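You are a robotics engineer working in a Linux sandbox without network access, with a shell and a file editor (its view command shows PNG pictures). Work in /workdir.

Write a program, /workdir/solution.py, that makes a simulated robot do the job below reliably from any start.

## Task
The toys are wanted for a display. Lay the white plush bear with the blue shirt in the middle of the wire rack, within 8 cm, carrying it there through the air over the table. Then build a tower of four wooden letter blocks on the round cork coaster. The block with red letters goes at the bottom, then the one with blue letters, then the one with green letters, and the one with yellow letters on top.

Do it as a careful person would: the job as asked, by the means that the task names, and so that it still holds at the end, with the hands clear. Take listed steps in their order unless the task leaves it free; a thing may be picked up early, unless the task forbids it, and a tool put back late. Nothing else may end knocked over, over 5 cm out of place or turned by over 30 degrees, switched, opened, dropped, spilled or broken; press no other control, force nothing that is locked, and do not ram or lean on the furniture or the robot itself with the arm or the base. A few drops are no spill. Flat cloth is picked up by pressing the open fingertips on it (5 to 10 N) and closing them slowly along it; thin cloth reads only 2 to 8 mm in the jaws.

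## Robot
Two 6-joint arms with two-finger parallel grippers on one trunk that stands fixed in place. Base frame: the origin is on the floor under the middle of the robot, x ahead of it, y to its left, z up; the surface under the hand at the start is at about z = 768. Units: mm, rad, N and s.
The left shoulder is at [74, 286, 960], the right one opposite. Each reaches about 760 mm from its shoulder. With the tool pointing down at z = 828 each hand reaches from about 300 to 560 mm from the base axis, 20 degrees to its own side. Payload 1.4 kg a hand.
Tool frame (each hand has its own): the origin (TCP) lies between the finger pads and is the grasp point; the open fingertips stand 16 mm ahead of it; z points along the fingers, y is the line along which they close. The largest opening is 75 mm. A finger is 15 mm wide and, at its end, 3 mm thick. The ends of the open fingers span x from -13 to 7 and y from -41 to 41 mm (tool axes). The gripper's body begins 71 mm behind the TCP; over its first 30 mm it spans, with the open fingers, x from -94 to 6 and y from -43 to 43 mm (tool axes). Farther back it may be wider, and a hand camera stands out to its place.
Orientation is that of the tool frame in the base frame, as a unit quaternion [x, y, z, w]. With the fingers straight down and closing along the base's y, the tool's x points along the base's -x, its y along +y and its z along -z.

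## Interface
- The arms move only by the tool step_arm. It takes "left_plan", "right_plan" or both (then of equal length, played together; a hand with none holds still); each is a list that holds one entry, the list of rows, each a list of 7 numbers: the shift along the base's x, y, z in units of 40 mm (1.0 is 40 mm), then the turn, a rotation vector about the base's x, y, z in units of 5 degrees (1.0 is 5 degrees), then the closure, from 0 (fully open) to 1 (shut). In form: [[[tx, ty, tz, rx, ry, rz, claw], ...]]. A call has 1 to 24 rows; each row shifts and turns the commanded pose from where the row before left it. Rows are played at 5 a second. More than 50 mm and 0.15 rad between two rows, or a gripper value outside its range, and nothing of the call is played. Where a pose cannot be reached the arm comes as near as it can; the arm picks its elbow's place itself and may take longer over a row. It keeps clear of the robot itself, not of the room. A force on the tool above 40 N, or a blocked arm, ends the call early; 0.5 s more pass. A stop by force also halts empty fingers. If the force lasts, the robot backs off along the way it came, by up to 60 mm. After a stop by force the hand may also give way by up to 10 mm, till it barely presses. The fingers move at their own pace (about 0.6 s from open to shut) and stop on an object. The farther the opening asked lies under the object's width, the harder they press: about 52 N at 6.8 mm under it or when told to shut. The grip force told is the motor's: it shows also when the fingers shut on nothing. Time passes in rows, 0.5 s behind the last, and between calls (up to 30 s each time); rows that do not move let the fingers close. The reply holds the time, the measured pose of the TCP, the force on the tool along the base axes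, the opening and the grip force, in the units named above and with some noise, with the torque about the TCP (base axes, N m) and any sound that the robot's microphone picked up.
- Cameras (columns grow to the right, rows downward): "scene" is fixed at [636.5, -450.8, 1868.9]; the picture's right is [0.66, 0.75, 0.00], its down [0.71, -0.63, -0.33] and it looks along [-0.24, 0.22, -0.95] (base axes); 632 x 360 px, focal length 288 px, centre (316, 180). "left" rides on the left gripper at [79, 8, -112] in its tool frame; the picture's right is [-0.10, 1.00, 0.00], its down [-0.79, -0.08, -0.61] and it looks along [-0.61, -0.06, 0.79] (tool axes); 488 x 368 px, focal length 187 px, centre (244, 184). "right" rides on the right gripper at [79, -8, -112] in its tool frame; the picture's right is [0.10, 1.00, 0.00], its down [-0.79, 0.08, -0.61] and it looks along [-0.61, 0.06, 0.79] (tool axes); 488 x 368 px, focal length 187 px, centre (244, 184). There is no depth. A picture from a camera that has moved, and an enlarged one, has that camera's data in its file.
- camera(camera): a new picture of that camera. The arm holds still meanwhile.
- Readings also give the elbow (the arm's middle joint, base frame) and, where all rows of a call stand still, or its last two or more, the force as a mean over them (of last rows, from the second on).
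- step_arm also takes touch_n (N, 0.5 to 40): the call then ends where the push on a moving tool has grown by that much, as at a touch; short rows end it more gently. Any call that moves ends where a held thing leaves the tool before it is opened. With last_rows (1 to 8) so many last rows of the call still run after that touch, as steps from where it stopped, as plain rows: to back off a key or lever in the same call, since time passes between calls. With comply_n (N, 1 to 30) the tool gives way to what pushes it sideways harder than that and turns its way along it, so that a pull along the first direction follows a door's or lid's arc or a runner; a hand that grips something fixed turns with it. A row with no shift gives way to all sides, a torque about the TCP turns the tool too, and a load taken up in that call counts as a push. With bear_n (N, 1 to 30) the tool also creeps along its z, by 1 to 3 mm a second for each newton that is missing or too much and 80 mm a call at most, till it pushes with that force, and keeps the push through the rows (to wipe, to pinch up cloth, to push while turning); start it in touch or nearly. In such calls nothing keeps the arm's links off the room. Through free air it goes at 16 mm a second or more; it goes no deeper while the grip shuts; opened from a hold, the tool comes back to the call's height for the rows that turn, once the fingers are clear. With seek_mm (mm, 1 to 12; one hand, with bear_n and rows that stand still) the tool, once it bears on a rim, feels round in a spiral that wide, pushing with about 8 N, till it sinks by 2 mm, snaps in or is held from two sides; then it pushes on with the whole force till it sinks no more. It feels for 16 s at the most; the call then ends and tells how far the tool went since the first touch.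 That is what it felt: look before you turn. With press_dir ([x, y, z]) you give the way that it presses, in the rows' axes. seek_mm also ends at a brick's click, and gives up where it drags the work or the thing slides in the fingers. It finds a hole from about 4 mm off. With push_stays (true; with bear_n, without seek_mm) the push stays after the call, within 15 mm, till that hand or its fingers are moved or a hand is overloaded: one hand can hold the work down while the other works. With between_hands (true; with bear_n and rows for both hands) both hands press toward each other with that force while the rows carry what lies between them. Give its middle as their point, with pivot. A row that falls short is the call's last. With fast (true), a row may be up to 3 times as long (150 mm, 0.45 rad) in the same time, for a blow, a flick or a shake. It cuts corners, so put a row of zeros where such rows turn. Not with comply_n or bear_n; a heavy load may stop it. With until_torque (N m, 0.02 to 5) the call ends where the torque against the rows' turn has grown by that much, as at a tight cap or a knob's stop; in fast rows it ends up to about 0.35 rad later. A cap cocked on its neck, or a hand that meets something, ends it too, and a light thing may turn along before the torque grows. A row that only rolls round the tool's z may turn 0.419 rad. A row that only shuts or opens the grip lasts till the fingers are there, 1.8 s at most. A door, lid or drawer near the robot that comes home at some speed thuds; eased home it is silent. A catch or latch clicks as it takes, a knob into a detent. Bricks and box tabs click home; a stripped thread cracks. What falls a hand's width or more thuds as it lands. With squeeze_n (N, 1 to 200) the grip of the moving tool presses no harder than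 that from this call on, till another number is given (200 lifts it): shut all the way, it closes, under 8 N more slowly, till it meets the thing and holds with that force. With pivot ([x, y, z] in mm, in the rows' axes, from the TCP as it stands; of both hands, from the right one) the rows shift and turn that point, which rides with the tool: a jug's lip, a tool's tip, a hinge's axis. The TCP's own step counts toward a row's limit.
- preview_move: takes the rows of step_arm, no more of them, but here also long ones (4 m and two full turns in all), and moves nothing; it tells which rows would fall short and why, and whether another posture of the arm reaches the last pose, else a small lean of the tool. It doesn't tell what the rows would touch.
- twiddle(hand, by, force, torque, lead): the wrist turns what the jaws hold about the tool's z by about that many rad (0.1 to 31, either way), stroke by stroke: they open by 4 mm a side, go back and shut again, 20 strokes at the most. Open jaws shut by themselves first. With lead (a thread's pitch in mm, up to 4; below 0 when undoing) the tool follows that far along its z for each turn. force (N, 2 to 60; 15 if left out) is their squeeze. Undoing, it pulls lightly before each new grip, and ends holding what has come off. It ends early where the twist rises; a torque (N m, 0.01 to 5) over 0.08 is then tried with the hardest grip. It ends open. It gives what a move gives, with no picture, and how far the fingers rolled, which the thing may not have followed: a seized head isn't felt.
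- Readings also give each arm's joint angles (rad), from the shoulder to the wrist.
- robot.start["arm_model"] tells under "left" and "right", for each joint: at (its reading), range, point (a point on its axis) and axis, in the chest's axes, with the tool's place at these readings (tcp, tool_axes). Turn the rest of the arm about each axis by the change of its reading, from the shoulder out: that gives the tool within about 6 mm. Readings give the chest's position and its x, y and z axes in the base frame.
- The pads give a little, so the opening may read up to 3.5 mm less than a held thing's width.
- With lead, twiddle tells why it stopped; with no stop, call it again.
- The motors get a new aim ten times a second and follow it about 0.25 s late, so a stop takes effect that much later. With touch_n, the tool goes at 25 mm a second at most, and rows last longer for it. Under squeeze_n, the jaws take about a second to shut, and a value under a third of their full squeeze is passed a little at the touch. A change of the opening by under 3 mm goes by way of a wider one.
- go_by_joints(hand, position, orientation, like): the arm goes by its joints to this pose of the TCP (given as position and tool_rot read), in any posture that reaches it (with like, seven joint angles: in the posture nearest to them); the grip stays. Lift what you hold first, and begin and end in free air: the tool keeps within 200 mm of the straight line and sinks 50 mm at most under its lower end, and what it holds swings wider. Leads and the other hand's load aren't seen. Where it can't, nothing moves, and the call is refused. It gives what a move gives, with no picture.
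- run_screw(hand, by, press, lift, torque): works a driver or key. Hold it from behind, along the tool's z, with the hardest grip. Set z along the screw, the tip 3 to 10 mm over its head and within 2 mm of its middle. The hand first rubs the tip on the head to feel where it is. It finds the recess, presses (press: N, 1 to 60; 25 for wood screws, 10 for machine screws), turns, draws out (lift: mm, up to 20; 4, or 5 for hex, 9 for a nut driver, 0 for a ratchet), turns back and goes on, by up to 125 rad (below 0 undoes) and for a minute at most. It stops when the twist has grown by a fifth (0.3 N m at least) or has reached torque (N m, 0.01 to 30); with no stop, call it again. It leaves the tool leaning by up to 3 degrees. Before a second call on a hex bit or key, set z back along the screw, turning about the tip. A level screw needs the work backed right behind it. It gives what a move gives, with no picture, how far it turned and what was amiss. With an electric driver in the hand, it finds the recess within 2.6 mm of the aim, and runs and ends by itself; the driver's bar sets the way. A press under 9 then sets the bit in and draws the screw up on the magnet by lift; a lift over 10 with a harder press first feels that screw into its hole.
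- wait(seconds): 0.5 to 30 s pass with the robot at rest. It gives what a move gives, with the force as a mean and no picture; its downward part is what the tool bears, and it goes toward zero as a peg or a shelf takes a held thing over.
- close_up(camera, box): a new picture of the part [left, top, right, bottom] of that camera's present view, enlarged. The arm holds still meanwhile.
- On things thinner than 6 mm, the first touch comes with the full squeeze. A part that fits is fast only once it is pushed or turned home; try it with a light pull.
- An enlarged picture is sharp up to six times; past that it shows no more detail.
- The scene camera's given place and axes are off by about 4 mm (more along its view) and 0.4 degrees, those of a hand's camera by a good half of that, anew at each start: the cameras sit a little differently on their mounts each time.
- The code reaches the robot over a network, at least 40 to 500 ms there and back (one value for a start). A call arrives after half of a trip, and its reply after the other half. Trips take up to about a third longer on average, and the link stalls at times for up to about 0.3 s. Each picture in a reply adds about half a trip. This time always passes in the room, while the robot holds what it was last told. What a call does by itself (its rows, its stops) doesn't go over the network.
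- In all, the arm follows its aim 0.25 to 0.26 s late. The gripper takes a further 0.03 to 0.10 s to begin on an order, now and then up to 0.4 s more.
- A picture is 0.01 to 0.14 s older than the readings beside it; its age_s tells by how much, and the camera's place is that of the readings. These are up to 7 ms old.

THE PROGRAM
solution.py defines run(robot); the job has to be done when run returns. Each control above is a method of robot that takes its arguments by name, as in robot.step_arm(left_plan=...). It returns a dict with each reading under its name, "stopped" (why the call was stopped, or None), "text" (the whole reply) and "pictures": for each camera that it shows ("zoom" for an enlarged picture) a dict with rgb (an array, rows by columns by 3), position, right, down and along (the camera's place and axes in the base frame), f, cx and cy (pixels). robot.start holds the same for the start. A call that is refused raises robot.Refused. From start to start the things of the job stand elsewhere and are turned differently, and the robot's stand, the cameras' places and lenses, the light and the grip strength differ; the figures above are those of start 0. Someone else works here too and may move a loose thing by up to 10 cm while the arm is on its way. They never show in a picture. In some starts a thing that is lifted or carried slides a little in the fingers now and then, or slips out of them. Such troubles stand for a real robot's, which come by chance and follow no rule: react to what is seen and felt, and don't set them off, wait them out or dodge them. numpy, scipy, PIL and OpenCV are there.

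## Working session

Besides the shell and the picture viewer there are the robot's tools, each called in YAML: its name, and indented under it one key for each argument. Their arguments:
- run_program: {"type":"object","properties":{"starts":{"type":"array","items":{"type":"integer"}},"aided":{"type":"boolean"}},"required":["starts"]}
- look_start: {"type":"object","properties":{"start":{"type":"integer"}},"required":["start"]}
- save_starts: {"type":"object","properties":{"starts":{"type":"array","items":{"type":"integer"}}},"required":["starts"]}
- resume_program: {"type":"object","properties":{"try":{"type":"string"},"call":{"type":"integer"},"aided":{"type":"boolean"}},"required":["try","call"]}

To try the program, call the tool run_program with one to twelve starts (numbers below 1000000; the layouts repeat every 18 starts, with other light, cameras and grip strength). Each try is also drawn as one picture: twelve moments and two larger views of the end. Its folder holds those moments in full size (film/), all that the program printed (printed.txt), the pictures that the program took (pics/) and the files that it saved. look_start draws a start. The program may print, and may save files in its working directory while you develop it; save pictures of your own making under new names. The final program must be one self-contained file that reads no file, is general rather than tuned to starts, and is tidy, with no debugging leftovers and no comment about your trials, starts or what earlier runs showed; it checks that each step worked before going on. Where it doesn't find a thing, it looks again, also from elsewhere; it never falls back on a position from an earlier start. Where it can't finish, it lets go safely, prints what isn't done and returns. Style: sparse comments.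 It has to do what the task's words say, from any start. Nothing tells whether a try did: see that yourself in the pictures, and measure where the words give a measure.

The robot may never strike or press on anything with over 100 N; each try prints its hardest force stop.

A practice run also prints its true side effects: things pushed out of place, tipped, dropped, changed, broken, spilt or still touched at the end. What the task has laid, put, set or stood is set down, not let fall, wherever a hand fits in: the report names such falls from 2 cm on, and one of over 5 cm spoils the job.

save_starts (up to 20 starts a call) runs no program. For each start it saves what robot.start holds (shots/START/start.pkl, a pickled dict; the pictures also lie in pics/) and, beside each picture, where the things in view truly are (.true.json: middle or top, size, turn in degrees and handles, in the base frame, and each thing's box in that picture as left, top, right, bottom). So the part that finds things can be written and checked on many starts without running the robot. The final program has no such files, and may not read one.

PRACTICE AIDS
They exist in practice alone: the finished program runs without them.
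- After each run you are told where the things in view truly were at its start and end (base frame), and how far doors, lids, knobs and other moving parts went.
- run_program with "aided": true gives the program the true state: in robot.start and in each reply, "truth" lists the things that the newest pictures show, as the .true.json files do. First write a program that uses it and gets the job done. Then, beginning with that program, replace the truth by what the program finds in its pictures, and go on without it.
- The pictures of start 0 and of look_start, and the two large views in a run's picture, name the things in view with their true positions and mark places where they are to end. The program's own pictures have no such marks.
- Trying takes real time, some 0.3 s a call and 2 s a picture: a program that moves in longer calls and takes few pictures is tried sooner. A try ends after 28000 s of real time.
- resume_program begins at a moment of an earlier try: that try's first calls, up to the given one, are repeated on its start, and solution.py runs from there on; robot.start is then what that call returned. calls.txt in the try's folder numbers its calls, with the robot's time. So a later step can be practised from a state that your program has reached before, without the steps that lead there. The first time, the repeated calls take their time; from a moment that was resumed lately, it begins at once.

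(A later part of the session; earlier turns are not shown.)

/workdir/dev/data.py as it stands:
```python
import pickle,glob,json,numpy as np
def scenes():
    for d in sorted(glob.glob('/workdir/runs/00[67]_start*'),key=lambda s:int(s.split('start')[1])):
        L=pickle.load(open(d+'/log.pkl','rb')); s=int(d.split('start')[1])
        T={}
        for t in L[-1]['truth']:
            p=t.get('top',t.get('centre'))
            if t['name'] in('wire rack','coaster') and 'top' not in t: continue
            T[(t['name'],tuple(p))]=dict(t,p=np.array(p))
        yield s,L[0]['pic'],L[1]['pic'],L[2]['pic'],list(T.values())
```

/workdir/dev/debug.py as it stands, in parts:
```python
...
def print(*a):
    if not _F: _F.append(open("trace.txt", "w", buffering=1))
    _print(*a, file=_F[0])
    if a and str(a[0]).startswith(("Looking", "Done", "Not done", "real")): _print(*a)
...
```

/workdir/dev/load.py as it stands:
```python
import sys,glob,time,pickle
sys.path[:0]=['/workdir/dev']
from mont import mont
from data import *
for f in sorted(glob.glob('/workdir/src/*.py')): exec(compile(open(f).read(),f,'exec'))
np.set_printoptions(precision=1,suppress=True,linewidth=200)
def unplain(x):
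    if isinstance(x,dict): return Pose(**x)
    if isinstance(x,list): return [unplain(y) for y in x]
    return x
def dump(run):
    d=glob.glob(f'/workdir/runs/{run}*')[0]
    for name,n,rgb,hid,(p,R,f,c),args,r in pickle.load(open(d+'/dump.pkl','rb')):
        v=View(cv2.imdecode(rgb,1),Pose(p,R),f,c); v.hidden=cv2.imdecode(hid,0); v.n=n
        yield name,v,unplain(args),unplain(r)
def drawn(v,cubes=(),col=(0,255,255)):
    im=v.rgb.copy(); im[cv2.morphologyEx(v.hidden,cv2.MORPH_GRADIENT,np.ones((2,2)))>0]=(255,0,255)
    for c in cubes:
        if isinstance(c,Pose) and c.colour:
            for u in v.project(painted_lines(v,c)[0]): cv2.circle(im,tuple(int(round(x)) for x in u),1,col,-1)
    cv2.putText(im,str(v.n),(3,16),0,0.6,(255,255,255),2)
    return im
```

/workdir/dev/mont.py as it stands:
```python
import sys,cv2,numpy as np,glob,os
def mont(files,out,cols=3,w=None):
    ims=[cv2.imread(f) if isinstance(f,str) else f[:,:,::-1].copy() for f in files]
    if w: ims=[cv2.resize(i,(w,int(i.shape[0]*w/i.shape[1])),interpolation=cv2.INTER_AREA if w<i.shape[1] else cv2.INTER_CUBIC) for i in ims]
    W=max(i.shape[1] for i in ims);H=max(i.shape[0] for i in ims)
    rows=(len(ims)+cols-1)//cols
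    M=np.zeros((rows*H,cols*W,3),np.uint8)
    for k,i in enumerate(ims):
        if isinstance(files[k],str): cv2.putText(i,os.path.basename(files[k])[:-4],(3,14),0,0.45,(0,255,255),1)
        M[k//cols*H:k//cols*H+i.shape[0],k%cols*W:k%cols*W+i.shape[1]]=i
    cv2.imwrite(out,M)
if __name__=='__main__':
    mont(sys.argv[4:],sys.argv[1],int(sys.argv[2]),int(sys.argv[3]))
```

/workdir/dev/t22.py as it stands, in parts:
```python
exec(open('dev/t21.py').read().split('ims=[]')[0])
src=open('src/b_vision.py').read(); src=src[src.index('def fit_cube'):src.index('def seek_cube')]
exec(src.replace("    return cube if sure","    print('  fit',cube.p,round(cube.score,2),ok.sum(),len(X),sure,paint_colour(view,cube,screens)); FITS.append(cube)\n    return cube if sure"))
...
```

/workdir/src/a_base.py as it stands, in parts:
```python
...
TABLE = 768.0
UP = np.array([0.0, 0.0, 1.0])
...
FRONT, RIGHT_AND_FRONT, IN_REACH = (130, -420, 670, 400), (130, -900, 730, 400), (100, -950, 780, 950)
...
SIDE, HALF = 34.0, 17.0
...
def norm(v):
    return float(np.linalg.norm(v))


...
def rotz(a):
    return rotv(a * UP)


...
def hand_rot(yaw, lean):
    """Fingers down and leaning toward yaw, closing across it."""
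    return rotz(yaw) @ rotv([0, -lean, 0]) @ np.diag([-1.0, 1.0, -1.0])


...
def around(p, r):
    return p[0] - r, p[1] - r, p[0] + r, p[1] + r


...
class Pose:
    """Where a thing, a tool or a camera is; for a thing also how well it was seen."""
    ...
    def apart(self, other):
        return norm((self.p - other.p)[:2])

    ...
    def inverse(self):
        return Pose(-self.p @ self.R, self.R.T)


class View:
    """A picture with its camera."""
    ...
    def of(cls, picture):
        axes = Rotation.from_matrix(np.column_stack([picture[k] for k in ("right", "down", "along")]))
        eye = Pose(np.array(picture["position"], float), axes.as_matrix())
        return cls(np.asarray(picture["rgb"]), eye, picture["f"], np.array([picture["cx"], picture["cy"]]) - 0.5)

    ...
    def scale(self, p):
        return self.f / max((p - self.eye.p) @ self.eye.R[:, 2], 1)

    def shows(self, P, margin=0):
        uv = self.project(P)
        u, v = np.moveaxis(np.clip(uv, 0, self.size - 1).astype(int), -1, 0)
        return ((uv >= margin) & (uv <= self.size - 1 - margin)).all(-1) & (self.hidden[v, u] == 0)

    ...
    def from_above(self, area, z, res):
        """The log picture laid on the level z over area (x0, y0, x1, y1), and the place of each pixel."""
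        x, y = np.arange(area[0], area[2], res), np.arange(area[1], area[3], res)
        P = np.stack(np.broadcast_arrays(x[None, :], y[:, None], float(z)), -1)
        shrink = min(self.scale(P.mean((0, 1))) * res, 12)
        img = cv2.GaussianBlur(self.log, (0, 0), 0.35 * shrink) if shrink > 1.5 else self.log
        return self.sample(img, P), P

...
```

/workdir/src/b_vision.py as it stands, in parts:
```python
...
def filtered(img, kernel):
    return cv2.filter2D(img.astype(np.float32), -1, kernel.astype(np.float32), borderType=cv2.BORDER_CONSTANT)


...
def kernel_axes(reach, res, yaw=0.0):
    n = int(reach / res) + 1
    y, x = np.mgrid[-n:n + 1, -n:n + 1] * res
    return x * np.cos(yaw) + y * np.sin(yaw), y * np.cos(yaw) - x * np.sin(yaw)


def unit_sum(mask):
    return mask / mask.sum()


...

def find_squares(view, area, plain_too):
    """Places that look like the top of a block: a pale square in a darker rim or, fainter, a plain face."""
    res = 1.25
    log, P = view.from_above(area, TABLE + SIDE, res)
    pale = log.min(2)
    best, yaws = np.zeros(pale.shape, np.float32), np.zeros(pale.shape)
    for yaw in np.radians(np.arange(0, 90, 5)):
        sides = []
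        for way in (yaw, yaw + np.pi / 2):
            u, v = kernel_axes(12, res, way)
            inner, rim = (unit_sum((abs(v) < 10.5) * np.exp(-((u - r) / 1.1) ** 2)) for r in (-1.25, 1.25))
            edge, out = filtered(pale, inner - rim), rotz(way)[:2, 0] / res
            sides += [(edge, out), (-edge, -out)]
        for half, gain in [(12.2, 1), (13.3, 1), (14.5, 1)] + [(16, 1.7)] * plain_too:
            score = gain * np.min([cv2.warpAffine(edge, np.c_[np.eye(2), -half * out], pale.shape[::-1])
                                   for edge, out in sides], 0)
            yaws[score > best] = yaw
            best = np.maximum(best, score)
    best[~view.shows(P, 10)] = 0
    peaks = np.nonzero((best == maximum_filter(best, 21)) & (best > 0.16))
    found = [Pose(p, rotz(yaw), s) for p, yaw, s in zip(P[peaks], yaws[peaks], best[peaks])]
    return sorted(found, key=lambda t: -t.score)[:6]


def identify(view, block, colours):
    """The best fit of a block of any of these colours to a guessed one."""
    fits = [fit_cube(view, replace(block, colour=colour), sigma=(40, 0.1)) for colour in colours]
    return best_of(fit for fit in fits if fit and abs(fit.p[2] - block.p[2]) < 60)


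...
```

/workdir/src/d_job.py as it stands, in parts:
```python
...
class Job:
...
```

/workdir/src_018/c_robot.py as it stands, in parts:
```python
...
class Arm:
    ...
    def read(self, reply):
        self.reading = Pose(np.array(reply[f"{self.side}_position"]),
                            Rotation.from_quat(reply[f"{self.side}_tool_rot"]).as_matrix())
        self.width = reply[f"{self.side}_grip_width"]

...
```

run_program:
  starts: [131,132,133,134,135,136]

```text
start 131: the program ran to its end; ended at 918 s after 442 calls; force stops 0; side effects: none; picture: runs/020_start131/film.png
truly, at the start (base frame, mm): plush toy middle [287.0, -203.0, 797.0]; wire rack top [407.0, -500.0, 778.0], turned -40.0 degrees; letter block middle [208.0, 109.0, 785.0], turned 27.0 degrees; coaster top [243.0, -34.0, 774.0], turned -146.0 degrees; letter block middle [361.0, -63.0, 785.0], turned 1.0 degrees; letter block middle [341.0, 204.0, 785.0], turned 123.0 degrees; letter block middle [389.0, 27.0, 785.0], turned 140.0 degrees; coaster middle [243.0, -34.0, 771.0], turned -146.0 degrees; wire rack middle [407.0, -500.0, 823.0], turned -42.0 degrees; network plug A middle [711.0, -57.0, 774.0], turned 110.0 degrees
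truly, at the end (base frame, mm): plush toy middle [405.0, -467.0, 804.0]; wire rack top [407.0, -500.0, 778.0], turned -40.0 degrees; letter block middle [245.0, -33.0, 791.0], turned -151.0 degrees; coaster top [243.0, -34.0, 774.0], turned -146.0 degrees; letter block middle [246.0, -34.0, 825.0], turned -61.0 degrees; letter block middle [247.0, -35.0, 859.0], turned 29.0 degrees; letter block middle [247.0, -36.0, 893.0], turned 119.0 degrees; wire rack middle [407.0, -500.0, 823.0], turned -42.0 degrees
Looking: TURN OVER red [-0. -0. -1.]
Looking again: the right arm fell short.
Looking: TURN OVER red [-0. -0. -1.]
Looking again: the red block has moved.
Looking: TURN OVER green [-0. -0. -1.]
Looking: TURN OVER green [-0.6 -0.8 -0. ]
Done: the bear lies in the rack and the tower stands on the coaster.
real 1299 s, cpu 310 s, 254 pictures

start 132: the program ran to its end; ended at 682 s after 391 calls; force stops 0; side effects: none; picture: runs/020_start132/film.png
truly, at the start (base frame, mm): plush toy middle [337.0, -203.0, 797.0]; wire rack top [451.0, -509.0, 778.0], turned 60.0 degrees; letter block middle [290.0, 107.0, 785.0], turned -36.0 degrees; coaster top [287.0, -37.0, 774.0], turned 65.0 degrees; letter block middle [463.0, -111.0, 785.0], turned 142.0 degrees; letter block middle [333.0, 175.0, 785.0], turned 151.0 degrees; letter block middle [445.0, -18.0, 785.0], turned 62.0 degrees; coaster middle [287.0, -37.0, 771.0], turned 65.0 degrees; wire rack middle [451.0, -509.0, 823.0], turned 59.0 degrees
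truly, at the end (base frame, mm): plush toy middle [444.0, -490.0, 804.0]; letter block middle [291.0, -33.0, 791.0], turned -55.0 degrees; coaster top [287.0, -37.0, 774.0], turned 65.0 degrees; letter block middle [291.0, -33.0, 825.0], turned -145.0 degrees; letter block middle [290.0, -32.0, 859.0], turned 125.0 degrees; letter block middle [290.0, -32.0, 893.0], turned 34.0 degrees; wire rack middle [451.0, -509.0, 823.0], turned 59.0 degrees
truly, parts that move: latch of network plug A turns from 0 (shut) to 4 (open) degrees: -0 at the start, -0 to -0 on the way, -0 at the end
Looking: TURN OVER green [-0. -0. -1.]
Looking again: a place is out of the left arm's reach.
Looking: TURN OVER green [-0. -0. -1.]
Looking: TURN OVER green [-0.7  0.7 -0. ]
Looking: TURN OVER yellow [-0. -0. -1.]
Done: the bear lies in the rack and the tower stands on the coaster.
real 943 s, cpu 226 s, 215 pictures

start 133: the program ran to its end; ended at 1056 s after 632 calls; force stops 0; side effects: none; picture: runs/020_start133/film.png
truly, at the start (base frame, mm): plush toy middle [387.0, -203.0, 797.0]; wire rack top [441.0, -510.0, 778.0], turned -142.0 degrees; letter block middle [334.0, 159.0, 785.0], turned 166.0 degrees; coaster top [367.0, -47.0, 774.0], turned -71.0 degrees; letter block middle [515.0, -134.0, 785.0], turned 40.0 degrees; letter block middle [462.0, 102.0, 785.0], turned 120.0 degrees; letter block middle [489.0, 23.0, 785.0], turned 173.0 degrees; coaster middle [367.0, -47.0, 771.0], turned -71.0 degrees; wire rack middle [441.0, -510.0, 823.0], turned -143.0 degrees
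truly, at the end (base frame, mm): plush toy middle [444.0, -491.0, 803.0]; wire rack top [441.0, -510.0, 778.0], turned -142.0 degrees; letter block middle [369.0, -51.0, 791.0], turned 131.0 degrees; coaster top [367.0, -47.0, 774.0], turned -71.0 degrees; letter block middle [370.0, -53.0, 825.0], turned -49.0 degrees; letter block middle [370.0, -54.0, 859.0], turned 131.0 degrees; letter block middle [371.0, -54.0, 893.0], turned 131.0 degrees; wire rack middle [441.0, -510.0, 823.0], turned -143.0 degrees
truly, parts that move: latch of network plug A turns from 0 (shut) to 4 (open) degrees: -0 at the start, -0 to -0 on the way, -0 at the end; test key slides from 0 (shut) to 2 (open) mm: -0 at the start, -0 to -0 on the way, -0 at the end
Looking: TURN OVER red [-0. -0. -1.]
Looking: TURN OVER blue [-0. -0. -1.]
Looking: TURN OVER blue [-0.  1. -0.]
Looking again: the blue block was not where it seemed to be.
Looking again: the blue block was not where it seemed to be.
Looking again: the blue block was not where it seemed to be.
Looking again: the blue block was not where it seemed to be.
Done: the bear lies in the rack and the tower stands on the coaster.
real 1492 s, cpu 367 s, 405 pictures

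start 134: the program ran to its end; ended at 827 s after 408 calls; force stops 0; side effects: none; picture: runs/020_start134/film.png
truly, at the start (base frame, mm): plush toy middle [337.0, -203.0, 797.0]; wire rack top [418.0, -591.0, 778.0], turned 178.0 degrees; letter block middle [270.0, 115.0, 785.0], turned 7.0 degrees; coaster top [280.0, -41.0, 774.0], turned 114.0 degrees; letter block middle [482.0, -52.0, 785.0], turned 50.0 degrees; letter block middle [334.0, 104.0, 785.0], turned -177.0 degrees; letter block middle [475.0, 21.0, 785.0], turned 117.0 degrees; coaster middle [280.0, -41.0, 771.0], turned 114.0 degrees
truly, at the end (base frame, mm): plush toy middle [425.0, -578.0, 805.0]; letter block middle [281.0, -42.0, 791.0], turned -57.0 degrees; coaster top [280.0, -41.0, 774.0], turned 114.0 degrees; letter block middle [279.0, -41.0, 825.0], turned 124.0 degrees; letter block middle [278.0, -40.0, 859.0], turned -147.0 degrees; letter block middle [279.0, -39.0, 893.0], turned 33.0 degrees; wire rack middle [418.0, -591.0, 823.0], turned 176.0 degrees
truly, parts that move: latch of network plug A turns from 0 (shut) to 4 (open) degrees: -0 at the start, -0 to -0 on the way, -0 at the end
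Looking: TURN OVER green [-0. -0. -1.]
Looking: TURN OVER yellow [-0. -0. -1.]
Looking: TURN OVER yellow [-0.7 -0.7 -0. ]
Done: the bear lies in the rack and the tower stands on the coaster.
real 1071 s, cpu 241 s, 200 pictures

start 135: the program ran to its end; ended at 986 s after 565 calls; force stops 0; side effects: block red tipped; picture: runs/020_start135/film.png
truly, at the start (base frame, mm): plush toy middle [337.0, -253.0, 797.0]; wire rack top [398.0, -540.0, 778.0], turned 80.0 degrees; letter block middle [373.0, 196.0, 785.0], turned -17.0 degrees; coaster top [314.0, -16.0, 774.0], turned 103.0 degrees; letter block middle [424.0, -142.0, 785.0], turned 39.0 degrees; letter block middle [434.0, 116.0, 785.0], turned 35.0 degrees; letter block middle [454.0, 38.0, 785.0], turned 81.0 degrees; coaster middle [314.0, -16.0, 771.0], turned 103.0 degrees; wire rack middle [398.0, -540.0, 823.0], turned 79.0 degrees
truly, at the end (base frame, mm): 
Looking: TURN OVER red [-0. -0. -1.]
Looking: TURN OVER red [ 0. -1.  0.]
Looking again: the red block was not where it seemed to be.
Looking again: the red block was not where it seemed to be.
Looking again: the red block was not where it seemed to be.
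Looking again: the red block was not where it seemed to be.
Looking again: not found: red block.
Looking again: the red block was not where it seemed to be.
Looking again: not found: red block.
Not done: stack the red block, stack the blue block, stack the green block, stack the yellow block.
real 1565 s, cpu 471 s, 442 pictures

start 136: the program ran to its end; ended at 999 s after 472 calls; force stops 0; side effects: block green tipped; picture: runs/020_start136/film.png
truly, at the start (base frame, mm): plush toy middle [287.0, -253.0, 797.0]; wire rack top [456.0, -557.0, 778.0], turned 113.0 degrees; letter block middle [292.0, 75.0, 785.0], turned 90.0 degrees; coaster top [249.0, -84.0, 774.0], turned -37.0 degrees; letter block middle [422.0, -188.0, 785.0], turned -25.0 degrees; letter block middle [348.0, 82.0, 785.0], turned -2.0 degrees; letter block middle [406.0, -11.0, 785.0], turned 81.0 degrees; coaster middle [249.0, -84.0, 771.0], turned -37.0 degrees; wire rack middle [456.0, -557.0, 823.0], turned 111.0 degrees
truly, at the end (base frame, mm): plush toy middle [470.0, -553.0, 805.0]; wire rack top [456.0, -557.0, 778.0], turned 113.0 degrees; letter block middle [252.0, -84.0, 791.0], turned 115.0 degrees; coaster top [249.0, -84.0, 774.0], turned -37.0 degrees; letter block middle [253.0, -84.0, 825.0], turned 26.0 degrees; letter block middle [322.0, 72.0, 785.0], turned -41.0 degrees; letter block middle [406.0, -11.0, 785.0], turned 81.0 degrees; wire rack middle [456.0, -557.0, 823.0], turned 111.0 degrees
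Looking: TURN OVER red [-0. -0. -1.]
Looking again: a block was not where it seemed to be.
Looking: TURN OVER green [-0. -0. -1.]
Looking: TURN OVER green [-0.  1. -0.]
Looking again: a place is out of the left arm's reach.
Looking again: a place is out of the left arm's reach.
Looking again: a place is out of the left arm's reach.
Looking again: a place is out of the left arm's reach.
Looking again: a place is out of the left arm's reach.
Looking again: a place is out of the left arm's reach.
Looking again: a place is out of the left arm's reach.
Not done: stack the green block, stack the yellow block.
real 1343 s, cpu 334 s, 266 pictures
```

```bash
cd /workdir; n=$(grep -n "out of the left" runs/020_start136/trace.txt | sed -n 1p | cut -d: -f1); sed -n "$((n-7)),$((n+4))p" runs/020_start136/trace.txt | cut -c1-250; grep -n "take_block\|out of the" runs/020_start136/trace.txt | tail -14 | cut -c1-200;  n=$(grep -n "out of the left" runs/020_start132/trace.txt | sed -n 1p | cut -d: -f1); sed -n "$((n-4)),$((n))p" runs/020_start132/trace.txt | cut -c1-250; n=$(grep -n "a block was not" runs/020_start136/trace.txt | sed -n 1p | cut -d: -f1); sed -n "$((n-14)),$((n+1))p" runs/020_start136/trace.txt | grep -v seek_standing | cut -c1-250; for s in 133 135; do echo == $s; n=$(grep -n "seemed to be" runs/020_start$s/trace.txt | sed -n 1p | cut -d: -f1); head -$n runs/020_start$s/trace.txt | grep -v seek_standing | tail -34 | cut -c1-170; done
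```

```text
>> take_block left <green plain[0. 0. 1.] [313.7  68.8 785. ] yaw50 tilt0.0 s0.38> Stance(105.1 < [318.9  74.9 793. ] yaw50 tilt49.9 s0.00> w75)
   #315 move t=618.6 left rows 2 at [79.5, 529.8, 992.3] w 74.7 F [-0.4, 0.1, -0.7] 
   #316 move t=624.4 left rows 24 at [282.2, 453.4, 949.3] w 74.7 F [-2.0, -0.4, 1.0] 
   #317 move t=629.8 left rows 24 at [358.1, 170.7, 889.2] w 74.7 F [-3.6, 0.3, 1.4] 
   #318 move t=632.0 left rows 8 at [328.3, 88.4, 870.3] w 74.7 F [0.2, 1.1, 2.3] 
   seek_standing view182 <green plain[0. 0. 1.] [313.7  68.8 785. ] yaw0 tilt90.0 s0.38> 50 -> <green plain[0. 0. 1.] [303.5  68.1 789.2] yaw7 tilt85.3 s1.00>
   true_up d [10.2  0.7 -4.2] [ 0.8 -6.3  0.4] s1.00 shift [ -6.7 -12.6   0.6] twist [-3.8  0.6  5.2] tool < [321.4  75.  871.5] yaw45 tilt45.5 s0.00>
Looking again: a place is out of the left arm's reach.
>> survey
   #320 move t=638.8 left rows 24 at [349.7, 351.9, 934.1] w 74.7 F [5.9, 3.1, 1.6] 
   #321 move t=644.1 left rows 24 at [153.7, 523.4, 983.0] w 74.7 F [1.8, 3.1, 0.5] 
   #322 move t=646.7 left rows 10 at [77.7, 532.2, 997.2] w 74.7 F [0.6, 2.7, 2.2] 
404:>> take_block left <green plain[0. 0. 1.] [313.7  68.8 785. ] yaw50 tilt0.0 s0.38> Stance(105.1 < [318.9  74.9 793. ] yaw50 tilt49.9 s0.00> w75)
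411:Looking again: a place is out of the left arm's reach.
439:>> take_block left <green plain[ 0.  -0.1  1. ] [313.7  68.8 785. ] yaw50 tilt0.0 s0.38> Stance(97.5 < [318.9  74.9 793. ] yaw50 tilt49.9 s0.00> w75)
446:Looking again: a place is out of the left arm's reach.
474:>> take_block left <green plain[ 0.  -0.1  1. ] [313.7  68.8 785. ] yaw50 tilt0.0 s0.38> Stance(97.2 < [318.9  74.9 793. ] yaw50 tilt49.9 s0.00> w75)
481:Looking again: a place is out of the left arm's reach.
509:>> take_block left <green plain[ 0.  -0.1  1. ] [313.7  68.8 785. ] yaw50 tilt0.0 s0.38> Stance(97.6 < [318.9  74.9 793. ] yaw50 tilt49.9 s0.00> w75)
516:Looking again: a place is out of the left arm's reach.
544:>> take_block left <green plain[ 0.  -0.1  1. ] [313.7  68.8 785. ] yaw50 tilt0.0 s0.39> Stance(97.4 < [318.9  74.9 793. ] yaw50 tilt49.9 s0.00> w75)
551:Looking again: a place is out of the left arm's reach.
579:>> take_block left <green plain[ 0.  -0.1  1. ] [313.7  68.8 785. ] yaw50 tilt0.0 s0.39> Stance(97.5 < [318.9  74.9 793. ] yaw50 tilt49.9 s0.00> w75)
586:Looking again: a place is out of the left arm's reach.
614:>> take_block left <green plain[ 0.  -0.1  1. ] [313.7  68.8 785. ] yaw50 tilt0.0 s0.39> Stance(97.1 < [318.9  74.9 793. ] yaw50 tilt49.9 s0.00> w75)
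621:Looking again: a place is out of the left arm's reach.
   #136 move t=210.5 left rows 2 at [69.7, 520.6, 1000.8] w 74.9 F [0.3, 0.2, -0.1] 
   #137 move t=215.8 left rows 22 at [332.6, 171.7, 875.4] w 74.9 F [2.0, -1.4, 1.9] 
   seek_standing view85 <green [336.2 180.4 785. ] yaw0 tilt90.0 s0.75> 50 -> <green [325.9 184.8 785.6] yaw-11 tilt89.3 s1.00>
   true_up d [10.4 -4.4 -0.6] [-0.6 -2.7 -2.1] s1.00 shift [ 5.7 -3.6 -0.2] twist [ 3.3 -0.8 -0.6] tool < [338.1 169.  875.5] yaw-118 tilt50.1 s0.00>
Looking again: a place is out of the left arm's reach.
   seek_tumbled view66 <red [413.1 125.9 785. ] yaw3 tilt0.0 s0.50> 50 -> None
   #101 move t=219.6 left rows 23 at [413.1, 165.1, 847.3] w 75.0 F [-3.9, -0.1, 0.5] 
   seek_tumbled view67 <red [413.1 125.9 785. ] yaw3 tilt0.0 s0.50> 50 -> None
   #103 move t=229.2 left rows 24 at [248.6, 515.8, 948.6] w 75.0 F [2.7, 1.9, -1.0] 
   #104 move t=232.2 left rows 12 at [80.5, 531.4, 988.6] w 75.0 F [0.3, 2.4, 1.1] 
   << inspect <red [413.1 125.9 785. ] yaw3 tilt0.0 s0.50> -> False
Looking again: a block was not where it seemed to be.
>> survey
== 133
   #223 move t=445.1 left rows 5 at [436.9, -107.4, 833.2] w 62.1 F [-8.9, 6.4, 0.2] 
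   true_up d [-0.4  0.2  0.1] [ 0.   0.  -0.1] s1.00 shift [-13.6  -3.5   1.4] twist [-1.1 -1.5 -2. ] tool < [ 422.9 -111.5  835.2] yaw90 tilt49.6 s0.00>
   #225 move t=447.0 left rows 5 at [439.7, -110.0, 796.7] w 62.1 F [2.8, -1.0, 1.8] 
   #227 move t=448.0 left rows 1 at [434.6, -106.5, 789.1] w 62.1 F [0.8, -0.6, 2.4] 
   #229 move t=449.8 left rows 4 at [434.6, -106.2, 788.9] w 33.1 F [-4.1, 1.6, 1.4] 
   #230 move t=455.9 left rows 24 at [362.2, 85.4, 841.2] w 33.1 F [-5.0, 1.4, 1.9] 
   #231 move t=458.4 left rows 9 at [339.6, 126.1, 829.6] w 33.1 F [0.7, 0.7, 1.9] 
>> lower left < [325.7 125.7 793. ] yaw-135 tilt40.1 s0.00>
   #232 move t=460.0 left rows 5 at [339.1, 129.7, 806.8] w 33.1 F [2.2, 0.2, 0.7] 
   #233 move t=462.6 left rows 9 at [339.2, 130.0, 798.3] w 33.1 F [-1.6, 0.1, -0.2] stopped in row 9 (left hand): the force on the tool changed by as much as was asked; 
   #234 move t=464.0 left rows 2 at [338.8, 130.0, 798.3] w 74.8 F [-2.4, -1.6, 1.0] 
   #235 move t=467.2 left rows 13 at [336.3, 131.2, 852.9] w 74.8 F [-3.2, 0.4, -1.4] 
>> survey
   #236 move t=473.2 left rows 24 at [85.0, 521.9, 996.8] w 74.8 F [1.0, 5.1, 4.0] 
   #237 move t=474.3 left rows 2 at [84.8, 521.4, 996.7] w 74.8 F [0.6, 3.1, 2.1] 
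   identify view139 < [362.8 -52.6 791. ] yaw45 tilt0.0 s0.60> ('red', 'blue', 'green', 'yellow') -> <red [364.4 -56.1 798.2] yaw41 tilt0.4 s1.00>
   identify view140 < [455. 100. 785.] yaw35 tilt0.0 s0.53> ('red', 'blue', 'green', 'yellow') -> <green [456.   98.2 787.2] yaw31 tilt0.4 s0.94>
   identify view141 < [482.5  21.2 785. ] yaw85 tilt0.0 s0.40> ('red', 'blue', 'green', 'yellow') -> <yellow [485.6  12.7 802. ] yaw83 tilt0.4 s0.90>
   identify view142 < [374.  -67.5 791. ] yaw35 tilt0.0 s0.34> ('red', 'blue', 'green', 'yellow') -> None
   identify view143 < [386.2 -90.  785. ] yaw0 tilt0.0 s0.23> ('red', 'blue', 'green', 'yellow') -> None
   identify view144 < [327.5 121.2 785. ] yaw45 tilt0.0 s0.22> ('red', 'blue', 'green', 'yellow') -> None
>> stack
>> inspect < [374.  -67.5 791. ] yaw35 tilt0.0 s0.34>
   #250 move t=486.0 right rows 24 at [374.7, -114.3, 879.2] w 74.9 F [0.1, -1.4, 2.0] 
   #251 move t=487.2 right rows 3 at [357.2, -81.6, 866.2] w 74.9 F [0.5, 0.4, 1.1] 
   seek_tumbled view145 <blue [374.  -67.5 791. ] yaw35 tilt0.0 s0.34> 50 -> None
   #253 move t=494.7 right rows 14 at [379.9, -95.2, 863.3] w 74.9 F [-3.5, -0.9, -1.3] 
   seek_tumbled view146 <blue [374.  -67.5 791. ] yaw35 tilt0.0 s0.34> 50 -> None
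   #255 move t=505.1 right rows 23 at [352.2, -59.2, 863.7] w 74.9 F [-1.7, -2.4, 1.2] 
   seek_tumbled view147 <blue [374.  -67.5 791. ] yaw35 tilt0.0 s0.34> 50 -> None
   #257 move t=514.6 right rows 24 at [149.8, -528.0, 991.8] w 74.9 F [1.6, -2.1, 0.7] 
   #258 move t=516.2 right rows 5 at [77.3, -521.1, 1000.5] w 74.9 F [1.1, -1.9, 1.6] 
   << inspect < [374.  -67.5 791. ] yaw35 tilt0.0 s0.34> -> False
Looking again: the blue block was not where it seemed to be.
== 135
   #119 move t=251.6 right rows 2 at [326.8, -129.3, 792.5] w 74.9 F [-0.4, 0.1, 2.3] 
   #120 move t=254.8 right rows 13 at [322.4, -129.5, 845.9] w 74.9 F [-0.2, 0.2, -3.5] 
>> survey
   #121 move t=260.7 right rows 24 at [77.4, -523.3, 999.8] w 74.9 F [1.6, 0.8, -2.7] 
   #122 move t=261.8 right rows 2 at [77.3, -523.3, 999.8] w 74.9 F [0.3, 0.9, -1.4] 
   find_rack view-1 (130, -900, 730, 400) -> < [ 400. -538.  778.] yaw78 tilt0.0 s0.24>
   find_bear view-1 (130, -900, 730, 400) -> < [ 388. -544.  798.] yaw-78 tilt0.0 s1.61>
   find_coaster view-1 (130, -900, 730, 400) -> < [316. -20. 774.] yaw0 tilt0.0 s0.92>
   identify view85 < [433.8 113.8 785. ] yaw35 tilt0.0 s0.49> ('red', 'blue', 'green', 'yellow') -> <green [434.9 113.5 792.3] yaw35 tilt0.4 s1.00>
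   identify view86 < [ 422.5 -143.8  785. ] yaw45 tilt0.0 s0.46> ('red', 'blue', 'green', 'yellow') -> <blue [ 426.7 -143.   796.3] yaw39 tilt0.3 s0.75>
   identify view87 < [ 422.5 -608.8  785. ] yaw40 tilt0.0 s0.39> ('red', 'blue', 'green', 'yellow') -> None
   identify view88 < [455.   36.2 785. ] yaw80 tilt0.0 s0.37> ('red', 'blue', 'green', 'yellow') -> <yellow [458.3  35.4 810.5] yaw81 tilt0.4 s1.00>
   identify view89 < [ 387.5 -616.2  785. ] yaw85 tilt0.0 s0.37> ('red', 'blue', 'green', 'yellow') -> None
   identify view90 < [ 378.8 -530.   785. ] yaw75 tilt0.0 s0.29> ('red', 'blue', 'green', 'yellow') -> None
   identify view106 < [ 422.5 -610.   785. ] yaw40 tilt0.0 s0.40> ('red', 'blue', 'green', 'yellow') -> None
   identify view107 < [ 387.5 -616.2  785. ] yaw85 tilt0.0 s0.37> ('red', 'blue', 'green', 'yellow') -> None
   identify view108 < [ 378.8 -530.   785. ] yaw75 tilt0.0 s0.25> ('red', 'blue', 'green', 'yellow') -> None
   #159 move t=309.1 left rows 15 at [335.8, 570.6, 1006.0] w 75.1 F [-3.2, -1.8, -1.6] 
   identify view111 < [598.1 661.9 785. ] yaw35 tilt0.0 s0.56> ('red', 'blue', 'green', 'yellow') -> None
   identify view112 < [528.1 656.9 785. ] yaw50 tilt0.0 s0.17> ('red', 'blue', 'green', 'yellow') -> None
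   #164 move t=316.2 left rows 15 at [72.5, 519.7, 1008.9] w 75.1 F [0.3, 3.4, 1.7] 
>> stack
>> inspect < [598.1 661.9 785. ] yaw35 tilt0.0 s0.56>
   #165 move t=322.0 left rows 24 at [575.2, 641.0, 877.5] w 75.1 F [-9.3, -5.5, -1.9] 
   #166 move t=322.9 left rows 1 at [573.9, 640.0, 853.2] w 75.1 F [12.6, 8.5, -0.5] 
   seek_tumbled view113 <red [598.1 661.9 785. ] yaw35 tilt0.0 s0.56> 50 -> None
   #168 move t=328.5 left rows 14 at [592.5, 627.4, 852.3] w 75.1 F [14.2, 6.9, 0.4] 
   seek_tumbled view114 <red [598.1 661.9 785. ] yaw35 tilt0.0 s0.56> 50 -> None
   #170 move t=337.9 left rows 23 at [572.6, 666.7, 873.7] w 75.1 F [-1.4, -1.1, 0.2] 
   seek_tumbled view115 <red [598.1 661.9 785. ] yaw35 tilt0.0 s0.56> 50 -> None
   #172 move t=348.3 left rows 24 at [99.8, 560.8, 1010.4] w 75.1 F [2.4, 4.8, 2.8] 
   #173 move t=349.8 left rows 4 at [73.5, 518.4, 1009.3] w 75.1 F [0.3, 2.9, 2.1] 
   << inspect < [598.1 661.9 785. ] yaw35 tilt0.0 s0.56> -> False
Looking again: the red block was not where it seemed to be.
```

```bash
cd /workdir; cat > dev/t28.py <<'E'
exec(open('dev/load.py').read())
import types,re,json
from PIL import Image
np.set_printoptions(precision=2)
for s,p,yaw in ((136,[318.9,74.9,793],50),(132,[331,171,793],-118)):
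    j=Job(types.SimpleNamespace(start=pickle.load(open(f'shots/{s%18}/start.pkl','rb')))); a=j.arms[0]
    for h in (0,42,80): print(s,h,a.chain.inverse(Pose(np.array(p)+h*UP,hand_rot(np.radians(yaw+180),0.87))))
print(a.chain.low,a.chain.high)
cases=[('017_start112',[360,-170],240)]
for d in sorted(glob.glob('runs/020_*')+glob.glob('runs/019_*')):
    L=open(d+'/trace.txt').read().split('\n'); last=0
    for i,l in enumerate(L):
        m=re.search(r'#(\d+) move',l); last=int(m[1]) if m else last
        m=re.search(r'>> set_aside <\w+ plain\[[-0. 1]+ 1\. ?\] \[(.*?)\]',l)
        if m and float(re.search(r'plain\[(.*?)\]',l)[1].split()[2])>0.7: cases.append((d[5:],[float(x) for x in m[1].split()[:2]],last)); break
cases.append(('020_start135',[322,-125],150)); out=[]
for d,p,last in cases:
    p=np.array([*p,802.])
    for n in range(last+1,last-80,-1):
        f=glob.glob(f'runs/{d}/pics/{n:03d}_zoom.png')
        if not f: continue
        j=json.load(open(f[0][:-4]+'.json')); j['rgb']=np.array(Image.open(f[0]).convert('RGB')); v=View.of(j)
        if v.eye.p[2]>1500 and v.scale(p)<1.3 and v.shows(p,30): out.append((d,p,v)); print(d,n,p); break
pickle.dump([(d,p,v.rgb,v.eye.p,v.eye.R,v.f,v.centre) for d,p,v in out],open('tmp/plain.pkl','wb'))
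ims=[]
for d,p,v in out:
    log,P=v.from_above(around(p,50),802,0.4); ims.append(np.clip(np.exp(log)-20,0,255).astype(np.uint8))
mont(ims,'tmp/m.png',4,250)
E
python3 dev/t28.py
```

```text
136 0 None
136 42 None
136 80 None
132 0 None
132 42 None
132 80 None
[-2.48 -1.44  0.13 -1.44  0.13 -1.96] [2.92 1.96 2.95 1.44 3.01 1.96]
017_start112 240 [ 360. -170.  802.]
020_start133 435 [329.2 120.4 802. ]
020_start134 280 [415.  -62.5 802. ]
020_start135 105 [ 322. -125.  802.]
```

View /workdir/tmp/m.png

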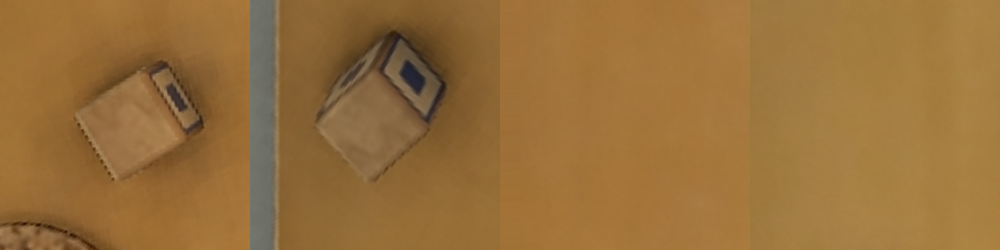

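```bash
cd /workdir; cat > dev/t28.py <<'E'
exec(open('dev/load.py').read())
import types,re,json
from PIL import Image
np.set_printoptions(precision=2)
for s,p,yaw in ((136,[318.9,74.9,793],50),(132,[331,171,793],-118)):
    j=Job(types.SimpleNamespace(start=pickle.load(open(f'shots/{s%18}/start.pkl','rb')))); a=j.arms[0]; a.chain.low-=0.4; a.chain.high+=0.4
    for h in (0,42,80): print(s,h,a.chain.inverse(Pose(np.array(p)+h*UP,hand_rot(np.radians(yaw+180),0.87))))
out=[]
for d in sorted(glob.glob('runs/020_*')):
    L=open(d+'/trace.txt').read().split('\n'); last=0; st=0
    for i,l in enumerate(L):
        m=re.search(r'#(\d+) move',l); last=int(m[1]) if m else last
        m=re.search(r'TURN OVER \w+ \[(.*?)\]',l)
        if m: st=1 if 0.9<np.hypot(*[float(x) for x in m[1].split()[:2]]) else 0
        m=re.search(r'>> lower \w+ < \[(.*?)\]',l)
        if m and st==1: p=np.array([*[float(x) for x in m[1].split()[:2]],802.]); lo=last; st=2
        if st==2 and ('>> take_block' in l or l.startswith('Not done')):
            st=0; k=0
            for n in range(lo+5,last):
                f=glob.glob(f'{d}/pics/{n:03d}_zoom.png')
                if not f: continue
                j=json.load(open(f[0][:-4]+'.json')); j['rgb']=np.array(Image.open(f[0]).convert('RGB')); v=View.of(j)
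                if v.eye.p[2]>1500 and v.shows(p,25) and (v.scale(p)<1.3 or k==0) and k<2: out.append((d,p,v)); print(d,n,p,v.scale(p)); k+=1
old=pickle.load(open('tmp/plain.pkl','rb'))[:1]
pickle.dump(old+[(d,p,v.rgb,v.eye.p,v.eye.R,v.f,v.centre) for d,p,v in out],open('tmp/plain.pkl','wb'))
ims=[]
for d,p,v in out:
    log,P=v.from_above(around(p,50),802,0.4); ims.append(np.clip(np.exp(log)-20,0,255).astype(np.uint8))
mont(ims,'tmp/m.png',5,220)
E
python3 dev/t28.py
```

```text
136 0 [ 0.43  0.67  1.84  0.93  0.74 -1.97]
136 42 [ 0.43  0.58  1.8   1.07  0.74 -1.97]
136 80 [ 0.43  0.51  1.74  1.2   0.74 -1.97]
132 0 [0.77 0.55 2.06 0.85 2.4  1.99]
132 42 [0.77 0.44 2.01 1.   2.4  1.99]
132 80 [0.77 0.36 1.95 1.14 2.4  1.99]
runs/020_start131 320 [325.7 125.7 802. ] 1.1172354364199402
runs/020_start132 202 [ 375.7 -125.7  802. ] 1.995820461895256
runs/020_start133 239 [325.7 125.7 802. ] 1.406450143606484
runs/020_start133 273 [325.7 125.7 802. ] 1.0627932149901187
runs/020_start134 277 [420. -68. 802.] 1.1084275498175271
runs/020_start134 278 [420. -68. 802.] 1.1084275498175271
runs/020_start135 154 [ 320. -128.  802.] 1.1048447116813114
runs/020_start135 173 [ 320. -128.  802.] 1.1009077181475633
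runs/020_start136 292 [325.7  65.7 802. ] 1.0776740513861787
```

View /workdir/tmp/m.png

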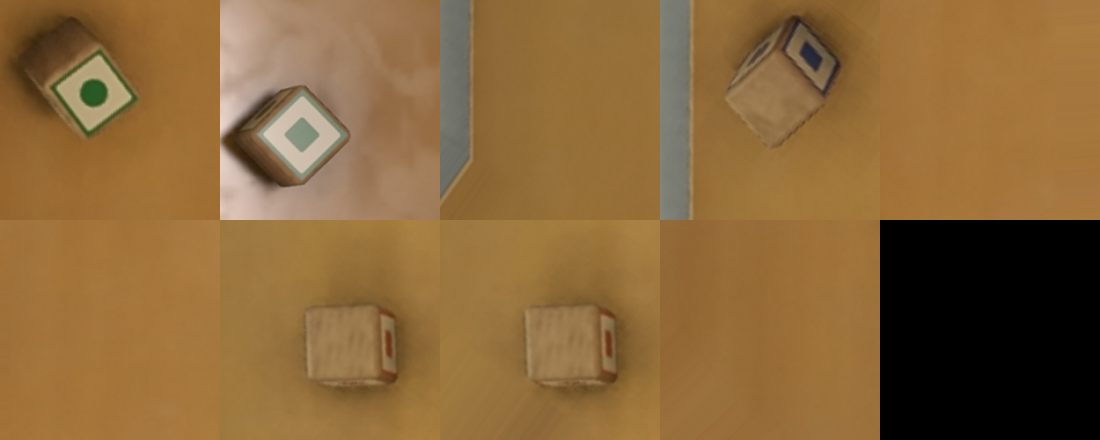

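```bash
cd /workdir; cat > dev/t29.py <<'E'
exec(open('dev/load.py').read())
np.set_printoptions(precision=2)
def plain_tops(view, area, r0, k):
    res = 1.25
    log, P = view.from_above(area, TABLE + SIDE, res)
    pale = log.min(2)
    best, yaws = np.zeros(pale.shape, np.float32), np.zeros(pale.shape)
    for yaw in np.radians(np.arange(0, 90, 10)):
        u, v = kernel_axes(26, res, yaw)
        face = unit_sum(np.maximum(abs(u), abs(v)) < 13.5)
        mean = filtered(pale, face)
        spread = np.sqrt(np.abs(filtered(pale ** 2, face) - mean ** 2))
        rim = np.max([filtered(pale, unit_sum((abs(a - r0) < 1.5) & (abs(b) < 13))) for a, b in ((u, v), (-u, v), (v, u), (-v, u))], 0)
        score = mean - rim - k * spread
        yaws[score > best] = yaw
        best = np.maximum(best, score)
    best[~view.shows(P, 10)] = 0
    peaks = np.nonzero((best == maximum_filter(best, 21)) & (best > 0.0))
    return sorted([Pose(p, rotz(yaw), s) for p, yaw, s in zip(P[peaks], yaws[peaks], best[peaks])], key=lambda t: -t.score)[:4]
D=pickle.load(open('tmp/plain.pkl','rb')); V=[(d,p,View(rgb,Pose(ep,eR),f,c)) for d,p,rgb,ep,eR,f,c in D]
neg=[]
for d in sorted(glob.glob('runs/018_*')):
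    neg.append([v for name,v,a,r in dump(d[5:]) if name=='find_coaster'][1])
for r0 in (17,18,19.5):
  for k in (1,2):
    print('r',r0,'k',k,[[(round(float(s.score),2),round(norm(s.p-p))) for s in plain_tops(v,around(p,120),r0,k)[:2]] for d,p,v in (V[0],V[4],V[7])], 'neg',[round(float(max([s.score for s in plain_tops(v,FRONT,r0,k)],default=0)),2) for v in neg],flush=True)
E
python3 dev/t29.py
```

```text
r 17 k 1 [[(0.19, 1), (0.03, 132)], [(0.07, 6), (0.04, 114)], [(0.39, 103), (0.13, 7)]] neg [0.5, 0.31, 0.21, 0.27, 0.26, 0.35, 0.46, 0.27, 0.47, 0.48, 0.3, 0.23]
r 17 k 2 [[(0.14, 1), (0.01, 105)], [(0.01, 6)], [(0.09, 7), (0.09, 103)]] neg [0.49, 0.11, 0.05, 0.06, 0.04, 0.1, 0.38, 0.04, 0.32, 0.34, 0.04, 0.0]
r 18 k 1 [[(0.2, 0), (0.03, 132)], [(0.11, 6), (0.06, 111)], [(0.39, 103), (0.17, 8)]] neg [0.51, 0.31, 0.19, 0.32, 0.32, 0.37, 0.34, 0.31, 0.34, 0.47, 0.32, 0.23]
r 18 k 2 [[(0.14, 0), (0.01, 105)], [(0.06, 6)], [(0.13, 8), (0.09, 103)]] neg [0.35, 0.09, 0.07, 0.09, 0.05, 0.13, 0.19, 0.08, 0.17, 0.32, 0.06, 0.03]
r 19.5 k 1 [[(0.19, 5), (0.04, 134)], [(0.18, 5), (0.1, 111)], [(0.37, 102), (0.2, 9)]] neg [0.64, 0.34, 0.26, 0.36, 0.34, 0.37, 0.31, 0.36, 0.3, 0.43, 0.32, 0.28]
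r 19.5 k 2 [[(0.12, 5), (0.01, 106)], [(0.13, 5), (0.01, 111)], [(0.16, 9), (0.07, 102)]] neg [0.48, 0.11, 0.08, 0.13, 0.07, 0.13, 0.14, 0.11, 0.07, 0.28, 0.05, 0.06]
```

```bash
cd /workdir; cat > dev/t30.py <<'E'
exec(open('dev/load.py').read())
np.set_printoptions(precision=2)
D=pickle.load(open('tmp/plain.pkl','rb')); V=[(d,p,View(rgb,Pose(ep,eR),f,c)) for d,p,rgb,ep,eR,f,c in D]
neg=[]
for d in sorted(glob.glob('runs/018_*')):
    L=list(dump(d[5:])); i=[k for k,x in enumerate(L) if x[0]=='find_coaster'][1]
    neg.append((L[i][1],[x[2][0].p for x in L[i:i+7] if x[0]=='identify' and (x[3] or x[2][0].score>0.35)],L[i-2][3]))
src=open('src/b_vision.py').read(); src=src[src.index('def find_squares'):src.index('def identify')]
for name,a,b in [('16','(16, 1.7)','(16, 1)'),('17','(16, 1.7)','(17, 1)'),('18','(16, 1.7)','(18, 1)')]:
  for w in (1.25,2.2):
    exec(src.replace(a,b).replace('[(12.2, 1), (13.3, 1), (14.5, 1)] + ','').replace('best > 0.16','best > 0.02').replace('(-1.25, 1.25)','(-%s, %s)'%(w,w)).replace('[:6]','[:30]'))
    pos=[[(round(float(s.score),2),round(norm(s.p-p))) for s in find_squares(v,around(p,60),True)[:1]] for d,p,v in (V[0],V[4],V[7])]
    print(name,w,pos,[[round(float(s.score),2) for s in find_squares(v,FRONT,True) if all(norm((s.p-b)[:2])>30 for b in B) and s.apart(rack)>190][:2] for v,B,rack in neg],flush=True)
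E
python3 dev/t30.py
```

```text
16 1.25 [[(0.17, 2)], [(0.13, 4)], [(0.13, 6)]] [[0.09, 0.09], [0.1, 0.09], [0.2, 0.09], [0.19, 0.13], [0.1, 0.09], [0.1, 0.09], [0.08, 0.08], [0.09, 0.09], [0.1, 0.09], [0.25, 0.08], [0.1, 0.1], [0.12, 0.11]]
16 2.2 [[(0.25, 0)], [(0.18, 65)], [(0.21, 8)]] [[0.15, 0.15], [0.18, 0.16], [0.34, 0.15], [0.26, 0.21], [0.14, 0.14], [0.16, 0.15], [0.13, 0.13], [0.15, 0.14], [0.15, 0.14], [0.46, 0.1], [0.16, 0.15], [0.18, 0.17]]
17 1.25 [[(0.12, 2)], [(0.12, 6)], [(0.11, 11)]] [[0.09, 0.08], [0.12, 0.11], [0.1, 0.09], [0.16, 0.15], [0.12, 0.11], [0.11, 0.1], [0.1, 0.09], [0.09, 0.09], [0.1, 0.09], [0.12, 0.06], [0.12, 0.1], [0.12, 0.12]]
17 2.2 [[(0.16, 3)], [(0.18, 6)], [(0.21, 10)]] [[0.14, 0.13], [0.2, 0.19], [0.17, 0.17], [0.24, 0.23], [0.14, 0.14], [0.17, 0.15], [0.15, 0.13], [0.16, 0.16], [0.15, 0.13], [0.19, 0.1], [0.16, 0.15], [0.18, 0.17]]
18 1.25 [[(0.13, 4)], [(0.09, 60)], [(0.22, 11)]] [[0.08, 0.07], [0.12, 0.12], [0.11, 0.11], [0.15, 0.14], [0.09, 0.09], [0.1, 0.09], [0.09, 0.09], [0.1, 0.1], [0.1, 0.09], [0.08, 0.08], [0.1, 0.1], [0.13, 0.1]]
18 2.2 [[(0.14, 5)], [(0.15, 60)], [(0.19, 10)]] [[0.12, 0.11], [0.21, 0.21], [0.19, 0.19], [0.24, 0.23], [0.14, 0.14], [0.17, 0.15], [0.14, 0.13], [0.17, 0.16], [0.15, 0.13], [0.12, 0.11], [0.16, 0.16], [0.18, 0.18]]
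```

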